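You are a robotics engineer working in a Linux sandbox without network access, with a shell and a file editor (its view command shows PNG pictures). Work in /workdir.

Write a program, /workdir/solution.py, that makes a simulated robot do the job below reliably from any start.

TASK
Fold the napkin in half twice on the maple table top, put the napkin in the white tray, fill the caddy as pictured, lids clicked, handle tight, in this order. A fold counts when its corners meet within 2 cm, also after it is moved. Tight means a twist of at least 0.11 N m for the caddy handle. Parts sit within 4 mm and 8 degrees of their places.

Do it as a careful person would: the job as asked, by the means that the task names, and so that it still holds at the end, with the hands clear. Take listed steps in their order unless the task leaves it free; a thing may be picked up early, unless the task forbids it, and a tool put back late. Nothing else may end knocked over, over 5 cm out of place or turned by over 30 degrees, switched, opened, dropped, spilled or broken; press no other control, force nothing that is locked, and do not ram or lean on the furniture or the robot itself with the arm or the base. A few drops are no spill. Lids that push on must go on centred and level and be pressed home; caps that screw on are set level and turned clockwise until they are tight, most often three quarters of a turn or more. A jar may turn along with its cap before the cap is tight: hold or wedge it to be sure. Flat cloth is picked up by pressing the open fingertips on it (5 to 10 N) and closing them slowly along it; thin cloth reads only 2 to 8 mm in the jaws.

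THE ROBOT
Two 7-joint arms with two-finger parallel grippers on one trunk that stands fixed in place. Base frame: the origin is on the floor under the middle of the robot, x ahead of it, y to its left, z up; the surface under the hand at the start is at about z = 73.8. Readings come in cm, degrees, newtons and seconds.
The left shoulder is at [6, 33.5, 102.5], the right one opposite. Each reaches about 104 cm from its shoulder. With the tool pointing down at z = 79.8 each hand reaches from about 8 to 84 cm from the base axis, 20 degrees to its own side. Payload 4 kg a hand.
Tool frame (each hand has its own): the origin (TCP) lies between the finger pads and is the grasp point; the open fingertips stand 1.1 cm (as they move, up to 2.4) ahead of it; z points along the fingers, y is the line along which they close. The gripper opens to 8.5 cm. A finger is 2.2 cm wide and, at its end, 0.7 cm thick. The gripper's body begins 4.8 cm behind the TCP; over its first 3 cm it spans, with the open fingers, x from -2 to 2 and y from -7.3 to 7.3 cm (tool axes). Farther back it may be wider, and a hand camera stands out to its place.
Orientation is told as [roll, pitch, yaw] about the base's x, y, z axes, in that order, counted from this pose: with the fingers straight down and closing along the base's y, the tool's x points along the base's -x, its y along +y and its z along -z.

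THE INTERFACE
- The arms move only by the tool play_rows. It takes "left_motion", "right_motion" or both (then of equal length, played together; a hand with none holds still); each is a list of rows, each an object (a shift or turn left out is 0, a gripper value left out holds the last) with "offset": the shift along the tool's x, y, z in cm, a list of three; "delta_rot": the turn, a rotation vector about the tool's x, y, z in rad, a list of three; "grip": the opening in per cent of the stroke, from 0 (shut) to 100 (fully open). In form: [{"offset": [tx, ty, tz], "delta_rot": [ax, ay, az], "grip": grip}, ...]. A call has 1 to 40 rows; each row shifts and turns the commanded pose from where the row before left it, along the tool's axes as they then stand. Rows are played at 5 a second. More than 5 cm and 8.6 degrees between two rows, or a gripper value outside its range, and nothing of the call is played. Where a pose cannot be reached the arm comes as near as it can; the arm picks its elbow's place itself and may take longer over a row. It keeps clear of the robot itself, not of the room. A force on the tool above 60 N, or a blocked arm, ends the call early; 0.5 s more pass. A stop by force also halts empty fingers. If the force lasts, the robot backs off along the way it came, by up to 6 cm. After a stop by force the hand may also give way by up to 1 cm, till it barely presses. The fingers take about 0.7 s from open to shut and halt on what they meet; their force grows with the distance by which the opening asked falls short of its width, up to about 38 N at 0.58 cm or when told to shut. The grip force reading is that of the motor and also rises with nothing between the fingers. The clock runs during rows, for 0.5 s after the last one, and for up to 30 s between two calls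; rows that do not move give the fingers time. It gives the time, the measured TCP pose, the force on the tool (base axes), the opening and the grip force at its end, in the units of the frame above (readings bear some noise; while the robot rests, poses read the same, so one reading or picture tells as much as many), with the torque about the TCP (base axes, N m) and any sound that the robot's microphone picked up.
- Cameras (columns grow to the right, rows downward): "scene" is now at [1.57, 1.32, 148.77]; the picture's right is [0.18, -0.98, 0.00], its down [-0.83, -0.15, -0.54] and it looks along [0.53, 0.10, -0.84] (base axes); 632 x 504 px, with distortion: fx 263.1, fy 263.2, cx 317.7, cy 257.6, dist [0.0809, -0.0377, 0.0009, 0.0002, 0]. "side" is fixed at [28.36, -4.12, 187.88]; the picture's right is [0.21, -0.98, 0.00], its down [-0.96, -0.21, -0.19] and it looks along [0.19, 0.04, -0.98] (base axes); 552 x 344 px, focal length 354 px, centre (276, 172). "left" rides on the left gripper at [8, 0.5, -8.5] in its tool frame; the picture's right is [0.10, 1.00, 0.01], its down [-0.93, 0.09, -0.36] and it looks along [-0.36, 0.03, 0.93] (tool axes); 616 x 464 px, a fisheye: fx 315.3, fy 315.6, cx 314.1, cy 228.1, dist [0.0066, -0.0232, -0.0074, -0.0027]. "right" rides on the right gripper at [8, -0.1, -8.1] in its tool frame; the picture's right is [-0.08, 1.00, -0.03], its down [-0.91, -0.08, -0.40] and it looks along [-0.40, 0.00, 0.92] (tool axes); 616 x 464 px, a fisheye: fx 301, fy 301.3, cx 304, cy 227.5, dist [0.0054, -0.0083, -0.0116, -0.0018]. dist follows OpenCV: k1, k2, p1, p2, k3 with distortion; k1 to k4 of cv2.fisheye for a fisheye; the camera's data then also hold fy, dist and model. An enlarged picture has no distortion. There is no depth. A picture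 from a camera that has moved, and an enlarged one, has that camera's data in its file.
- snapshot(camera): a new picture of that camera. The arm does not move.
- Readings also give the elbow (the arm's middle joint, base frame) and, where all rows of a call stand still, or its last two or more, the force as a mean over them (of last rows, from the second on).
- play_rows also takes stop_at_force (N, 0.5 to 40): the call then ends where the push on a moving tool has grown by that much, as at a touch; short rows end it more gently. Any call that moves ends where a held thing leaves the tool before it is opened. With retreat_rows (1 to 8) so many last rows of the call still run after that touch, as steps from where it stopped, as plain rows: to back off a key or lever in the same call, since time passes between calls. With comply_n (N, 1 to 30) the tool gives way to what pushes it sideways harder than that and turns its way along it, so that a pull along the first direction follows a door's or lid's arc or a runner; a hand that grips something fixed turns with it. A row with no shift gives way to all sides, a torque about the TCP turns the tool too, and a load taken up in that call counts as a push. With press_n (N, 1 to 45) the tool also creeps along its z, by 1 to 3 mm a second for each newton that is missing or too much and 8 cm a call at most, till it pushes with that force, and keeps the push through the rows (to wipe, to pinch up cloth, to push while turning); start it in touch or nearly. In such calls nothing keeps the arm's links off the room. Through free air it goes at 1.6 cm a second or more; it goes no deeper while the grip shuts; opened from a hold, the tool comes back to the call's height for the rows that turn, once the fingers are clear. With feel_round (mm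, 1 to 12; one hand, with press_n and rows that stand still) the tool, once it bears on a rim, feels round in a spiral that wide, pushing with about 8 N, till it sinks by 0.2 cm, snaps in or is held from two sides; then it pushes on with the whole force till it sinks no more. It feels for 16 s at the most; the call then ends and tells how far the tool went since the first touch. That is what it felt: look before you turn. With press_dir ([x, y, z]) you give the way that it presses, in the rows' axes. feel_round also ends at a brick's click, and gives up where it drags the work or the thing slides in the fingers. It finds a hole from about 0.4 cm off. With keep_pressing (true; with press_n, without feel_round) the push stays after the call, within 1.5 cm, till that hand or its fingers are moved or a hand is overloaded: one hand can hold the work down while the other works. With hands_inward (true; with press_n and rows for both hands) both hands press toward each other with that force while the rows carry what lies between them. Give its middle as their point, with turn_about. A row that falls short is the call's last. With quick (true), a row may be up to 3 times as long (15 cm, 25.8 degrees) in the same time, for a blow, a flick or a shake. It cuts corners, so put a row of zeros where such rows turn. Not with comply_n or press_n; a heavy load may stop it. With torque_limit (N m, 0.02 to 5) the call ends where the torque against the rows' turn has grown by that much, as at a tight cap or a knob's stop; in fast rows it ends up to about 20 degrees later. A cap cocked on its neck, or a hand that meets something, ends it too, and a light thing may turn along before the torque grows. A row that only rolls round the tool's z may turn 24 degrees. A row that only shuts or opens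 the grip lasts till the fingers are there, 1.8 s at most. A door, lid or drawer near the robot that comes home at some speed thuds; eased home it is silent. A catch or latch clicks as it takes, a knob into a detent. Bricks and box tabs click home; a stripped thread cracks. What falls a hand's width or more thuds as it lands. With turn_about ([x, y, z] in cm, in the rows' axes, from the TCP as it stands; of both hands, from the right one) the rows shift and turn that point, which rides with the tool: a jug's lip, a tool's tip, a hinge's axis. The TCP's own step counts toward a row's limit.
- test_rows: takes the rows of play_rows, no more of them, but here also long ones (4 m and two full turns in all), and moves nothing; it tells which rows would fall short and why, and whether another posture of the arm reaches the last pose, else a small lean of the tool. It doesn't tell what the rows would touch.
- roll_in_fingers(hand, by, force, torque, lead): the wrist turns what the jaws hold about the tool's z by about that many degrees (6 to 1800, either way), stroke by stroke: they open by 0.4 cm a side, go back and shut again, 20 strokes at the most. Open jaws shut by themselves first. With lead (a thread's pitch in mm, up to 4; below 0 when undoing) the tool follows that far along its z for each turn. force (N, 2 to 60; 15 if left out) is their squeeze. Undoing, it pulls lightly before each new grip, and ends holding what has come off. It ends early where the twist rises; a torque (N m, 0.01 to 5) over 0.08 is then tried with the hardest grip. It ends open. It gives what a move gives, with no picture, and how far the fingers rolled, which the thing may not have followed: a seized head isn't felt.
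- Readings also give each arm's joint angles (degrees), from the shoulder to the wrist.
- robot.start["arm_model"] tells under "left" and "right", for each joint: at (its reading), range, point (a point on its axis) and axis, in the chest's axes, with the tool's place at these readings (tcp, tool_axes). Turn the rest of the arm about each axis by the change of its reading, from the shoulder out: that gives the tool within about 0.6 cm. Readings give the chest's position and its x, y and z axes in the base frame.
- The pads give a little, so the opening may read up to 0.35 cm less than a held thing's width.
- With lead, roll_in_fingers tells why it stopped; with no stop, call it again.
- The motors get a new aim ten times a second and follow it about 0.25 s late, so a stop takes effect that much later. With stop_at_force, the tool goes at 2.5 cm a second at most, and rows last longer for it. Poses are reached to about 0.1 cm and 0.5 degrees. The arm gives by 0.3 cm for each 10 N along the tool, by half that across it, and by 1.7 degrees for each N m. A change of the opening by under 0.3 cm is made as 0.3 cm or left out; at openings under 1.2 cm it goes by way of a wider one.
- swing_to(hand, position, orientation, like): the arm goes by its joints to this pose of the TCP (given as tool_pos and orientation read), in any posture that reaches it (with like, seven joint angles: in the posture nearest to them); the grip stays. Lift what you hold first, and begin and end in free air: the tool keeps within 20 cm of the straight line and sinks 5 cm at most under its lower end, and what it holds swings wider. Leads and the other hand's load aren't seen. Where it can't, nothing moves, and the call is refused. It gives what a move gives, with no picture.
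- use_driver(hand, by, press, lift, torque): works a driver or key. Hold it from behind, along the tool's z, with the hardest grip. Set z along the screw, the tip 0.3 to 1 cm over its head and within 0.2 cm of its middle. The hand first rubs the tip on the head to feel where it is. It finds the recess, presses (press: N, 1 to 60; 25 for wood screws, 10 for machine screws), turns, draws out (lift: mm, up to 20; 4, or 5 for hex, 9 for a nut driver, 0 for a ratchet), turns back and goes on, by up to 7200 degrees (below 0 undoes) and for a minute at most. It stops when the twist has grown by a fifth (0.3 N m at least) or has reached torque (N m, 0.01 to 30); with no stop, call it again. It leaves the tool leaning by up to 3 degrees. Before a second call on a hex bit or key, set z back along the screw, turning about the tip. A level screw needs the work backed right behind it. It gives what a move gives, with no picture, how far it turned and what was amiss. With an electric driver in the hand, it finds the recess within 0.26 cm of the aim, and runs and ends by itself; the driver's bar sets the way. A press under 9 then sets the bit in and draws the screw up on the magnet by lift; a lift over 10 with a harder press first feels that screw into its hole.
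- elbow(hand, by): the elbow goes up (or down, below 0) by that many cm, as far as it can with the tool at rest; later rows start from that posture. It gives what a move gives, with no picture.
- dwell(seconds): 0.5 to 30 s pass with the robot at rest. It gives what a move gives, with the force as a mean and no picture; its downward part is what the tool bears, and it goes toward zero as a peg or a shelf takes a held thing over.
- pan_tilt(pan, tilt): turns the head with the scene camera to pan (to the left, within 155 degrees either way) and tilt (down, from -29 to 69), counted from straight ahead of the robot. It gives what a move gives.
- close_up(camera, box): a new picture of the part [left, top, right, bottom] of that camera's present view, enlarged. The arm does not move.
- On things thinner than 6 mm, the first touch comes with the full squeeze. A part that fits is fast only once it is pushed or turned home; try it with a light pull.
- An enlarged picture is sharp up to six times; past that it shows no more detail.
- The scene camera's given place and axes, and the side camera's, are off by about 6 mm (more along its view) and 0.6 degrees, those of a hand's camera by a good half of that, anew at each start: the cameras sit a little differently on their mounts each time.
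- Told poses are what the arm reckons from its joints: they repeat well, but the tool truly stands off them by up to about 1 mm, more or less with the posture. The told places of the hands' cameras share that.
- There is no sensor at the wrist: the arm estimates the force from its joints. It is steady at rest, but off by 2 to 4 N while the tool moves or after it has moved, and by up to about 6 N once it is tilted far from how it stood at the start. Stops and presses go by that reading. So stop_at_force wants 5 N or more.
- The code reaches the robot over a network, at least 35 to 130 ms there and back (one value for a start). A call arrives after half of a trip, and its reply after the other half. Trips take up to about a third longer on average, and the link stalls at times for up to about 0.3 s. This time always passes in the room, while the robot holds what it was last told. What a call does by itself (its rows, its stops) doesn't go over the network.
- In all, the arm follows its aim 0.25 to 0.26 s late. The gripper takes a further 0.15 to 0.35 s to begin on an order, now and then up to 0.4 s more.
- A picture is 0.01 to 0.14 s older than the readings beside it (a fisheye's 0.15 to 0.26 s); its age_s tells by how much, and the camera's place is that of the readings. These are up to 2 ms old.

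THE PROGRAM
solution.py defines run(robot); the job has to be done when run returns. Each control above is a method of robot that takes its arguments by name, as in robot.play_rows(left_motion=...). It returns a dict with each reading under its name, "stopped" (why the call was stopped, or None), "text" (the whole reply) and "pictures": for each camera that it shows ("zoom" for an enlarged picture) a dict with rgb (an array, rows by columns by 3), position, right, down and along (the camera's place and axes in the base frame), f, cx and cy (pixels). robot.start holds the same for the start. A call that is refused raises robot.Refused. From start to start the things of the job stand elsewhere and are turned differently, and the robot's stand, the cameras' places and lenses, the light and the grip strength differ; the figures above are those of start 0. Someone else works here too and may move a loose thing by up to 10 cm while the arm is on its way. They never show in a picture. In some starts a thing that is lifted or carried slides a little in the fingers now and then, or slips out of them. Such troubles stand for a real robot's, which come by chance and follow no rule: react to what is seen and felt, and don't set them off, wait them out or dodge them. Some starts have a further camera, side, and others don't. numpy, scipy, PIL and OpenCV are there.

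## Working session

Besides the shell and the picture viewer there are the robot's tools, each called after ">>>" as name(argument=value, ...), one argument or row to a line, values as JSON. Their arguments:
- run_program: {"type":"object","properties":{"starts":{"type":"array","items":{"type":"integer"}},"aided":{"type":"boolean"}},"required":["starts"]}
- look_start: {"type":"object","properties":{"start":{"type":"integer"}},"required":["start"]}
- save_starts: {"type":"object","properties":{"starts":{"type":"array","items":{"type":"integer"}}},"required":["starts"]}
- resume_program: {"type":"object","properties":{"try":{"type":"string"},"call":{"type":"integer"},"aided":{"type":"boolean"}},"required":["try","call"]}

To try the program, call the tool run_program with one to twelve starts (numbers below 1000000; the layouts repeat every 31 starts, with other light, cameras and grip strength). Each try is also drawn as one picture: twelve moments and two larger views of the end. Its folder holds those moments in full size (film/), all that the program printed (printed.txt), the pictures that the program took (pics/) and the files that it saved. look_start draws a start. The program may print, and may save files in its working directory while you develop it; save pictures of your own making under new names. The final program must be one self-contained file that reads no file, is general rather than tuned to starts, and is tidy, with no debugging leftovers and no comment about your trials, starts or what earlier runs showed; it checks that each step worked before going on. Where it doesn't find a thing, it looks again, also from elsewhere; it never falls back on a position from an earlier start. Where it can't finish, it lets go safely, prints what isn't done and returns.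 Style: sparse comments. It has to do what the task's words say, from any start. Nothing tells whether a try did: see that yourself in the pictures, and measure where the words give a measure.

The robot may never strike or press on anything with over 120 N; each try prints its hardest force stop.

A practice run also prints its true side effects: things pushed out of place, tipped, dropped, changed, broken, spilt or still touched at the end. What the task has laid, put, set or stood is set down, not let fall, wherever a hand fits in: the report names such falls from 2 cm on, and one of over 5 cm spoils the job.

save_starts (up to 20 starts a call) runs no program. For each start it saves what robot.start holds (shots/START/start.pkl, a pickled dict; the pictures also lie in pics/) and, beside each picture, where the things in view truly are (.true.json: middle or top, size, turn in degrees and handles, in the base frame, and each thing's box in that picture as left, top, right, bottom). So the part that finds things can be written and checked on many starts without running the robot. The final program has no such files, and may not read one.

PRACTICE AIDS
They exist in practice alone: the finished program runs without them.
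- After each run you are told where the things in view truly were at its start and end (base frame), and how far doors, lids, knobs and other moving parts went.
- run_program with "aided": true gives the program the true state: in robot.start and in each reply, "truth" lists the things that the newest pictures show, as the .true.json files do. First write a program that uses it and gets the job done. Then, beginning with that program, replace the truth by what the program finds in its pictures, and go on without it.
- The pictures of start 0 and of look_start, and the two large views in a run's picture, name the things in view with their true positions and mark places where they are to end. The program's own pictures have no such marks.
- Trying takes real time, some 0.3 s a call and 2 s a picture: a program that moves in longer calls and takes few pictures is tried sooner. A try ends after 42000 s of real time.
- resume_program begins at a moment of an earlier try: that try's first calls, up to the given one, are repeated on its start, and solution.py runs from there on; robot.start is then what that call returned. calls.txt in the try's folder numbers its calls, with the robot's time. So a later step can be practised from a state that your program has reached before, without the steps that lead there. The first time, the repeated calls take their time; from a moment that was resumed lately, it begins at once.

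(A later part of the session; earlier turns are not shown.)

```bash
cd /workdir && python3 -c "
import cv2,glob,numpy as np
fs=sorted(glob.glob('runs/157_start247/film/*.png')); ims=[]
for f in fs[:12]:
    im=cv2.imread(f); h,w=im.shape[:2]; c=cv2.resize(im[int(.3*h):int(.62*h),int(.04*w):int(.42*w)],(360,240),interpolation=cv2.INTER_CUBIC); cv2.putText(c,f.split('/')[-1],(5,15),0,.5,(0,0,255),1); ims.append(c)
cv2.imwrite('/tmp/o.png',np.vstack([np.hstack(ims[i:i+4]) for i in (0,4,8)]))"; sed -n '/#30[3-9] /p;/#31[0-9] /p;/#32[0-4] /p' runs/157_start247/log.txt | cut -c1-260
```

```text
  #303 snapshot {'camera': 'scene'} r0.8 t  
  #304 play_rows  r10.6 t617.0 L [31.84, 28.98, 73.68] [75.6, 9.8, -134.2] F[0.2, -0.2, 4.3] g0.32 j[-134, 119, -42, 140, -98, -24, 164] 
  #305 snapshot {'camera': 'scene'} r0.8 t  
  #306 play_rows  r6.2 t618.2 L [31.74, 29.09, 74.55] [75.0, 9.4, -134.2] F[-1.6, -2.9, -0.5] g0.27 j[-133, 117, -43, 141, -95, -23, 160] 
  #307 play_rows  r10.4 t620.3 L [30.14, 32.33, 76.2] [64.8, 9.4, -150.5] F[2.0, -0.4, 0.9] g0.27 j[-119, 107, -64, 138, -113, -37, 162] 
  #308 close_up {'camera': 'scene', 'box': [96, 137, 301, 301]} r0.8 t  
  #309 play_rows  r8.4 t622.4 L [28.98, 37.66, 75.62] [59.7, 8.2, -172.8] F[0.6, 0.2, 1.6] g0.27 j[-108, 108, -80, 120, -127, -69, 175] 
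  #310 close_up {'camera': 'scene', 'box': [96, 137, 301, 301]} r0.8 t  
  #311 play_rows  r9.4 t624.7 L [29.69, 42.53, 75.55] [59.7, 8.5, 168.5] F[0.3, 0.0, 0.4] g0.27 j[-92, 124, -106, 102, -122, -106, 176] stopped in row 6 (left hand): the arm was blocked; the commanded pose is now the measured one
  #312 close_up {'camera': 'scene', 'box': [96, 137, 301, 301]} r0.7 t  
  #313 play_rows  r5.7 t626.0 L [29.72, 43.42, 75.71] [58.9, 8.5, 167.8] F[0.6, -0.9, 1.1] g0.27 j[-91, 124, -108, 101, -121, -108, 176] stopped in row 2 (left hand): the arm was blocked; the commanded pose is now the measured one
  #314 play_rows  r4.6 t627.1 L [29.7, 43.41, 75.73] [58.9, 8.4, 167.8] F[0.0, -0.9, 2.5] g1.57 j[-91, 124, -108, 101, -121, -108, 176] 
  #315 play_rows  r5.6 t628.9 L [30.08, 46.81, 77.77] [59.0, 8.2, 167.8] F[0.4, -0.2, 1.3] g4.56 j[-89, 123, -115, 95, -122, -115, 175] 
  #316 play_rows  r0.8 t629.9 L [30.15, 46.77, 83.77] [58.8, 8.5, 167.7] F[0.4, 0.4, 1.0] g4.56 j[-90, 113, -112, 97, -132, -109, 174] 
  #317 play_rows  r2.8 t634.1 L [6.87, 68.02, 107.02] [0.0, 0.0, -91.1] F[0.3, 0.7, -0.1] g4.56 j[-142, 46, -108, 94, -136, -100, 127] 
  #318 play_rows  r0.5 t634.8 L [6.86, 68.04, 107.03] [-0.1, 0.0, -91.2] F[0.5, 0.6, -0.3] g4.56 j[-142, 46, -108, 94, -136, -100, 127] 
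  #319 swing_to REFUSED it found no way there; nothing moved
  #320 swing_to  r2.1 t638.0 L [11.2, 97.72, 111.83] [26.5, 40.7, -52.8] F[-1.1, 0.7, -1.0] g4.56 j[-128, 38, -79, 90, -103, -52, 94] 
  #321 swing_to  r2.1 t641.3 L [23.74, 106.46, 123.1] [64.0, 54.6, -44.7] F[0.4, 1.0, -2.3] g4.56 j[-114, 32, -52, 85, -69, -6, 60] 
  #322 swing_to  r2.1 t644.3 L [29.32, 96.17, 114.38] [36.4, 41.1, -91.4] F[0.9, 2.0, -1.8] g4.56 j[-100, 26, -25, 80, -35, 39, 28] 
  #323 swing_to  r1.8 t647.1 L [6.86, 67.97, 107.09] [0.1, -0.1, -91.6] F[0.3, 0.6, -0.7] g4.56 j[-94, 6, -6, 96, 0, 79, 0] 
  #324 close_up {'camera': 'scene', 'box': [96, 137, 301, 301]} r0.5 t  
```

View /tmp/o.png

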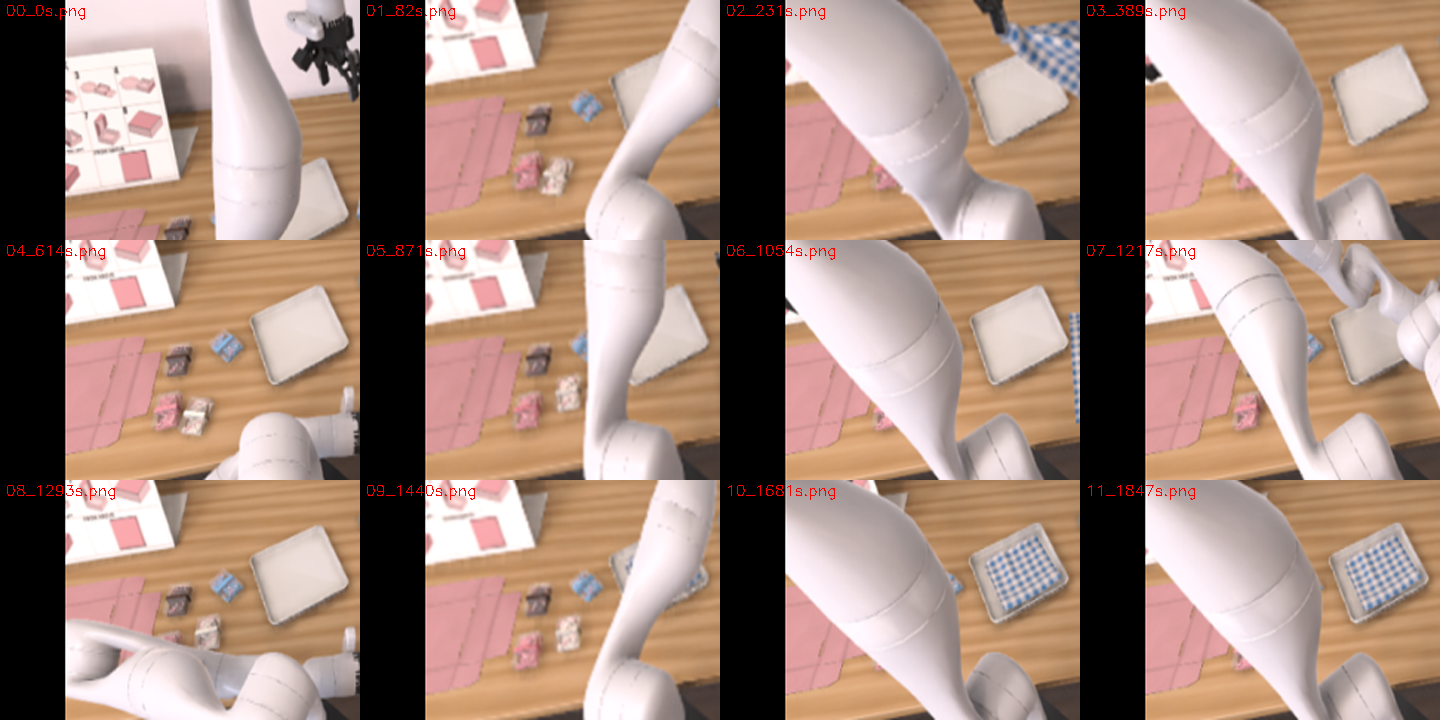

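```bash
cd /workdir && grep -B6 "met something" runs/157_start201/log.txt | grep "stop_at_force" | cut -c1-200 | head -24; grep -v '^  #' runs/157_start216/log.txt | grep "PRINT\|DONE\|place Tow\|track\|carried" | cut -c1-150; grep -A3 "^track" runs/157_start216/log.txt runs/157_start239/log.txt | cut -c1-220;  grep -v '^  #' runs/157_start239/log.txt | grep "PRINT\|DONE\|place\|track\|carried\|seen spread\|spread [0-9]\.\|lengths\|arc" | cut -c1-170
```

```text
  #190 play_rows {'stop_at_force': 10} r1.3 t383.7 R [20.12, -24.1, 74.65] [-75.0, 9.7, -179.3] F[-1.6, -0.3, -0.1] g5.97 j[-61, 81, -3, 131, -42, 47, 119] 
  #191 play_rows {'stop_at_force': 10} r0.5 t384.5 R [20.13, -24.1, 74.67] [-74.9, 9.7, -179.3] F[-1.7, -0.2, -0.2] g5.97 j[-61, 81, -3, 131, -42, 47, 119] 
  #200 play_rows {'stop_at_force': 10} r1.6 t398.2 R [20.15, -24.06, 74.58] [-74.7, 9.8, -179.5] F[-2.3, -2.1, 0.2] g5.97 j[-62, 81, -3, 132, -42, 46, 119] 
  #201 play_rows {'stop_at_force': 10} r0.5 t398.9 R [20.15, -24.07, 74.59] [-74.6, 9.8, -179.5] F[-2.2, -2.1, 0.5] g5.97 j[-62, 81, -3, 132, -42, 46, 119] 
  #210 play_rows {'stop_at_force': 10} r1.6 t413.2 R [20.19, -24.06, 74.63] [-74.8, 9.5, -179.3] F[-1.7, -0.1, -2.0] g5.97 j[-64, 81, -7, 131, -38, 44, 114] 
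  #211 play_rows {'stop_at_force': 10} r0.6 t413.9 R [20.2, -23.96, 74.66] [-74.8, 9.5, -179.3] F[-1.7, -0.7, -1.4] g5.97 j[-64, 81, -7, 131, -38, 44, 114] 
  #220 play_rows {'stop_at_force': 10} r1.5 t427.9 R [20.16, -24.04, 74.68] [-74.7, 9.4, -179.4] F[-1.4, -1.8, -1.1] g5.97 j[-68, 82, -11, 131, -33, 41, 108] 
  #221 play_rows {'stop_at_force': 10} r0.8 t429.0 R [20.11, -23.19, 74.68] [-74.7, 9.4, -179.4] F[-1.4, -2.0, -1.4] g5.97 j[-68, 83, -12, 132, -34, 39, 109] 
  #230 play_rows {'stop_at_force': 10} r1.5 t442.7 R [20.24, -24.04, 74.69] [-74.9, 9.5, -179.5] F[-0.8, -0.9, -0.5] g5.97 j[-68, 82, -10, 131, -34, 42, 109] 
  #231 play_rows {'stop_at_force': 10} r1.1 t443.8 R [20.25, -23.21, 74.67] [-74.8, 10.0, -179.5] F[0.0, -1.7, -2.2] g5.97 j[-68, 83, -11, 132, -35, 39, 110] 
  #346 play_rows {'stop_at_force': 10} r1.3 t707.7 L [16.41, 33.04, 76.7] [61.3, 27.4, 174.0] F[-4.5, 1.1, 7.2] g5.99 j[-72, 66, 6, 133, -31, 51, 136] 
  #347 play_rows {'stop_at_force': 10} r0.7 t708.4 L [16.41, 33.04, 76.7] [61.3, 27.4, 174.0] F[-4.4, 0.9, 6.9] g5.99 j[-72, 66, 6, 133, -31, 51, 136] 
  #365 play_rows {'stop_at_force': 10} r1.1 t739.1 L [18.63, 38.85, 77.79] [48.2, -15.1, -159.0] F[-3.2, -2.8, 0.8] g6.05 j[-62, 51, 14, 133, -36, 53, 84] 
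  #366 play_rows {'stop_at_force': 10} r0.6 t739.8 L [18.62, 38.84, 77.81] [48.2, -15.1, -159.0] F[-3.1, -2.7, 0.9] g6.05 j[-62, 51, 14, 133, -36, 53, 84] 
  #392 play_rows {'stop_at_force': 10} r1.7 t789.1 R [19.93, -18.42, 74.7] [-74.8, 9.8, -179.6] F[-1.5, -0.1, 0.5] g5.99 j[-46, 86, 4, 138, -65, 52, 144] 
  #393 play_rows {'stop_at_force': 10} r1.0 t790.2 R [19.89, -17.61, 74.61] [-74.7, 9.8, -179.5] F[-1.9, -1.4, -1.1] g5.99 j[-46, 87, 3, 139, -67, 50, 145] 
  #411 play_rows {'stop_at_force': 10} r1.5 t823.6 R [20.13, -24.62, 74.7] [-74.7, 9.6, -179.5] F[0.3, -0.3, -0.7] g5.99 j[-52, 80, 7, 131, -49, 57, 130] 
  #412 play_rows {'stop_at_force': 10} r1.0 t824.7 R [20.18, -23.77, 74.66] [-74.7, 9.6, -179.5] F[0.7, -2.3, -1.4] g5.99 j[-52, 81, 6, 132, -51, 55, 130] 
  #674 play_rows {'stop_at_force': 10} r1.1 t1426.8 L [16.36, 32.86, 76.52] [61.6, 27.0, 174.3] F[-3.3, -2.6, 1.7] g5.99 j[-90, 68, -15, 132, -9, 43, 108] 
  #675 play_rows {'stop_at_force': 10} r0.6 t1427.6 L [16.36, 32.74, 76.54] [61.6, 27.0, 174.3] F[-3.4, -1.5, 1.6] g5.99 j[-90, 68, -15, 132, -9, 42, 108] 
  #692 play_rows {'stop_at_force': 10} r0.8 t1456.6 L [18.72, 38.56, 77.77] [48.1, -15.1, -158.9] F[-3.5, -0.9, 2.8] g5.99 j[-81, 52, -12, 133, -18, 43, 60] 
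  #693 play_rows {'stop_at_force': 10} r0.6 t1457.3 L [18.72, 38.57, 77.79] [48.1, -15.1, -158.9] F[-3.6, -0.9, 2.8] g5.99 j[-81, 52, -12, 133, -18, 43, 60] 
  #719 play_rows {'stop_at_force': 10} r1.6 t1508.6 R [19.97, -19.37, 74.67] [-74.8, 9.6, -179.4] F[-2.7, -2.4, -1.5] g5.99 j[-53, 85, -1, 137, -59, 45, 136] 
  #720 play_rows {'stop_at_force': 10} r0.6 t1509.4 R [19.95, -18.83, 74.64] [-74.8, 9.6, -179.4] F[-3.4, -2.7, -1.6] g5.99 j[-53, 86, -2, 138, -60, 44, 137] 
place Tower left 53 485
place Tower left 53 449
place Tower left 53 449
track 107 0 [[-2.0, 50.0], [16.0, 61.0], [30.0, 82.0]] [-100.  -95.]
NAPKIN DONE 609.5
runs/157_start216/log.txt:track 107 0 [[-2.0, 50.0], [16.0, 61.0], [30.0, 82.0]] [-100.  -95.]
runs/157_start216/log.txt-  #295 play_rows  r8.0 t582.0 L [26.83, 36.61, 77.41] [64.5, 9.1, -151.2] F[3.5, 1.0, 3.6] g0.29 j[-95, 68, -20, 134, -38, 37, 97] 
runs/157_start216/log.txt-  #296 close_up {'camera': 'scene', 'box': [117, 155, 293, 296]} r0.8 t  
runs/157_start216/log.txt-  #297 play_rows  r8.4 t584.1 L [26.88, 42.26, 76.76] [59.7, 8.8, -175.1] F[0.1, 3.3, 0.8] g0.29 j[-76, 62, -15, 114, -22, 58, 84] 
--
runs/157_start239/log.txt:track 110 0 [[-2.0, 50.0], [17.0, 65.0], [35.0, 84.0]] [-111. -104.]
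runs/157_start239/log.txt-  #816 play_rows  r8.3 t1906.3 L [26.46, 40.08, 75.74] [60.2, 0.3, -143.1] F[0.3, -1.2, -1.4] g0.29 j[-96, 66, -18, 132, -39, 36, 88] 
runs/157_start239/log.txt-  #817 close_up {'camera': 'scene', 'box': [154, 145, 323, 280]} r0.9 t  
runs/157_start239/log.txt-  #818 play_rows  r10.2 t1908.5 L [25.02, 45.48, 75.57] [60.1, -0.2, -164.8] F[1.6, 0.0, -0.6] g0.32 j[-81, 63, -12, 112, -22, 60, 76] 
place Turner right 19 107
place Tower left 53 257
carried [('left', 0.1, 0), ('right', 1.9, 1)]
carried [('left', 0.0, 1), ('right', 1.8, 1)]
carried [('left', 0.1, 0), ('right', 1.9, 1)]
carried [('right', 4.0, 2), ('left', 0.7, 2)]
carried [('left', 0.1, 0), ('right', 1.7, 1)]
carried [('left', 0.1, 0), ('right', 1.6, 1)]
carried [('left', 0.1, 0), ('right', 2.0, 2)]
carried [('left', 0.1, 0), ('right', 1.5, 1)]
lengths [26.18 24.97] span 31.0 side [ 16.45 -15.74]
carried [('left', 0.7, 0), ('right', 1.7, 1)]
lengths [26.92 25.07] span 30.3 side [ 13.08 -18.92]
carried [('left', 0.8, 0), ('right', 1.9, 1)]
lengths [27.05 24.37] span 29.9 side [ 15.84 -16.82]
carried [('left', 0.0, 1), ('right', 2.2, 1)]
lengths [27.16 26.6 ] span 30.8 side [ 15.74 -16.86]
place Turner right 21 86
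arc 23 [[-48.0, 1.0], [-7.0, 18.0]]
NAP 60 call 795 0.26 2.2,51.7,0.3 2.4,50.9,0.3 2.7,51.8,0.5 2.2,50.5,0.9 near [0.5 0.7 0.5 0.7] spread 1.4
seen spread 0.5
NAP 61 call 798 0.26 2.2,51.7,0.3 2.4,50.9,0.3 2.7,51.8,0.5 2.2,50.5,0.9 near [0.5 0.7 0.5 0.7] spread 1.4
place Tower left 53 233
NAP 62 call 806 0.26 -3.2,52.3,-0.6 -2.6,51.6,-0.4 -2.8,52.5,0.1 -2.7,51.2,0.5 near [0.8 0.9 0.8 1. ] spread 1.6
place Tower left 53 233
track 110 0 [[-2.0, 50.0], [17.0, 65.0], [35.0, 84.0]] [-111. -104.]
NAP 63 call 842 0.27 37.5,85.8,0.4 36.9,85.5,0.5 37.4,85.7,0.6 35.7,85.8,1.2 near [0.3 0.5 0.3 1.4] spread 1.9
NAPKIN DONE 1935.6
PRINT 873 the wooden handle slid in the fingers; trying again
```

```bash
cd /workdir && wc -l src/*.py && cat dev/final.sh dev/ed.py && grep -n "^class \|^def \|    def " src/i_napkin.py
```

```text
   185 src/a_geom.py
   216 src/b_robot.py
   163 src/c_sight.py
   256 src/d_find.py
   373 src/e_site.py
   312 src/f_parts.py
   209 src/g_caddy.py
   145 src/h_cloth.py
  1048 src/i_napkin.py
    29 src/j_main.py
  2936 total
#!/bin/bash
cd /workdir; cat src/*.py | grep -v '# DEV$' > solution.py; python3 -m py_compile solution.py; wc solution.py
def sub(path,a,b,n=1):
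    path='/workdir/src/'+[f for f in __import__('os').listdir('/workdir/src') if f.startswith(path)][0] if len(path)==1 else path
    s=open(path).read(); assert s.count(a)>=1,(path,a); open(path,'w').write(s.replace(a,b) if n==0 else s.replace(a,b,n))
def swap(path,first,after,new):
    """replace from `first` up to (not including) `after`"""
    path='/workdir/src/'+[f for f in __import__('os').listdir('/workdir/src') if f.startswith(path)][0] if len(path)==1 else path
    s=open(path).read(); i=s.index(first); j=s.index(after,i) if after else len(s); open(path,'w').write(s[:i]+new+s[j:])
17:class Missed(Trouble):
21:class Slipped(Trouble):
25:def hand_room(first, second, gaps=(0, 0)):
32:def crowding(arms, options, gaps, apart=15):
40:def holds_cloth(arm):
44:def closing_rows(arm, pinch):
54:def extend(tracks, goals, speed):
61:class Draper:
68:    def __init__(self, site):
73:    def pinch_stances(self, arm, pinch, spins, goal):
84:    def plan(self, pinches, goal, spin=0.):
100:    def pleat(self, plan):
114:    def pinch(self, plan, facing=None):
118:    def hold(self, plan, facing=None):
135:    def take_station(self, arms, facing):
141:    def check_hold(self):
148:    def pose(self, arm, station):
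170:    def carry(self, *changes, speed=2.5):
184:    def keep_apart(self, tracks):
192:    def follow(self, tracks):
210:    def stretch(self, most):
227:    def shake(self):
234:    def hang(self, side, length, depth=-5):
252:    def drag_in(self, side, depth, height=4.5):
260:    def drop_hem(self):
268:    def let_go(self, arms, ahead=0.):
279:    def unwind(self, side):
290:    def lay_down(self):
296:    def slide(self, middle, spread, stops):
318:class Overhang:
324:    def __init__(self, draper, arm, corner, facing):
329:    def stance(self):
347:    def run_up(pos, R):
350:    def footprint(self):
353:    def cost(self):
357:    def claims(self):
363:    def reach_beneath(self, pos, R):
376:    def take(self):
399:    def release(self, arms, forward=np.zeros(3)):
409:class Turner(Overhang):
415:    def side_hems(self):
419:    def landing_strain(self):
424:    def cost(self):
433:    def claims(self):
436:    def crease_hold(self):
440:    def carry(self, goals):
461:    def outer_corners(self, near):
469:    def turn_over(self, target):
493:class Tower(Overhang):
502:    def bends(self, first, last, way_in):
517:    def outlines(self, poses):
522:    def snags(self, poses):
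530:    def landing(self, grip, pose):
542:    def track(self):
553:    def cost(self):
556:    def claims(self):
559:    def tow(self):
577:    def pursue(self, spots, yaws, pitches, raised):
594:class Folder:
597:    def __init__(self, picker):
604:    def lane(self):
614:    def intrusion(self, name, spots, claims):
621:    def strays(self, claims):
625:    def claim_room(self):
632:    def put_aside(self, name):
633:        def wanted(spots):
640:    def effort(self, name):
646:    def clear_lane(self):
670:    def is_free(self, spots):
675:    def tips(self):
687:    def hem_holds(self):
693:    def corner_hold(self, corner, edge, slant=0):
700:    def ply_holds(self):
706:    def holds(self, arm):
727:    def plan(self, left, right):
730:    def take_corner(self):
756:    def fetch_corner(self):
767:    def take_hem(self):
782:    def draw_in(self, side, depth, height):
794:    def trail(self, first, last):
804:    def drape(self, widest, depth):
821:    def shift_aside(self):
826:        def covers(sides):
834:    def open_hem(self):
840:    def free_one_hand(self):
848:    def hand_over(self):
866:    def free_length(self):
878:    def place_for(self, kind, draper, surcharge=lambda place: 0):
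888:    def packet(self):
904:    def fold_once(self, length):
923:    def slide_strip(self, hem):
935:    def fold_again(self, strip):
954:    def into_tray(self, square):
974:    def look(self):
991:    def glance(self):
995:    def start_over(self):
1010:    def is_hanging(self):
1014:    def put_down(self):
1027:    def is_done(self):
1030:    def fold_away(self):
```

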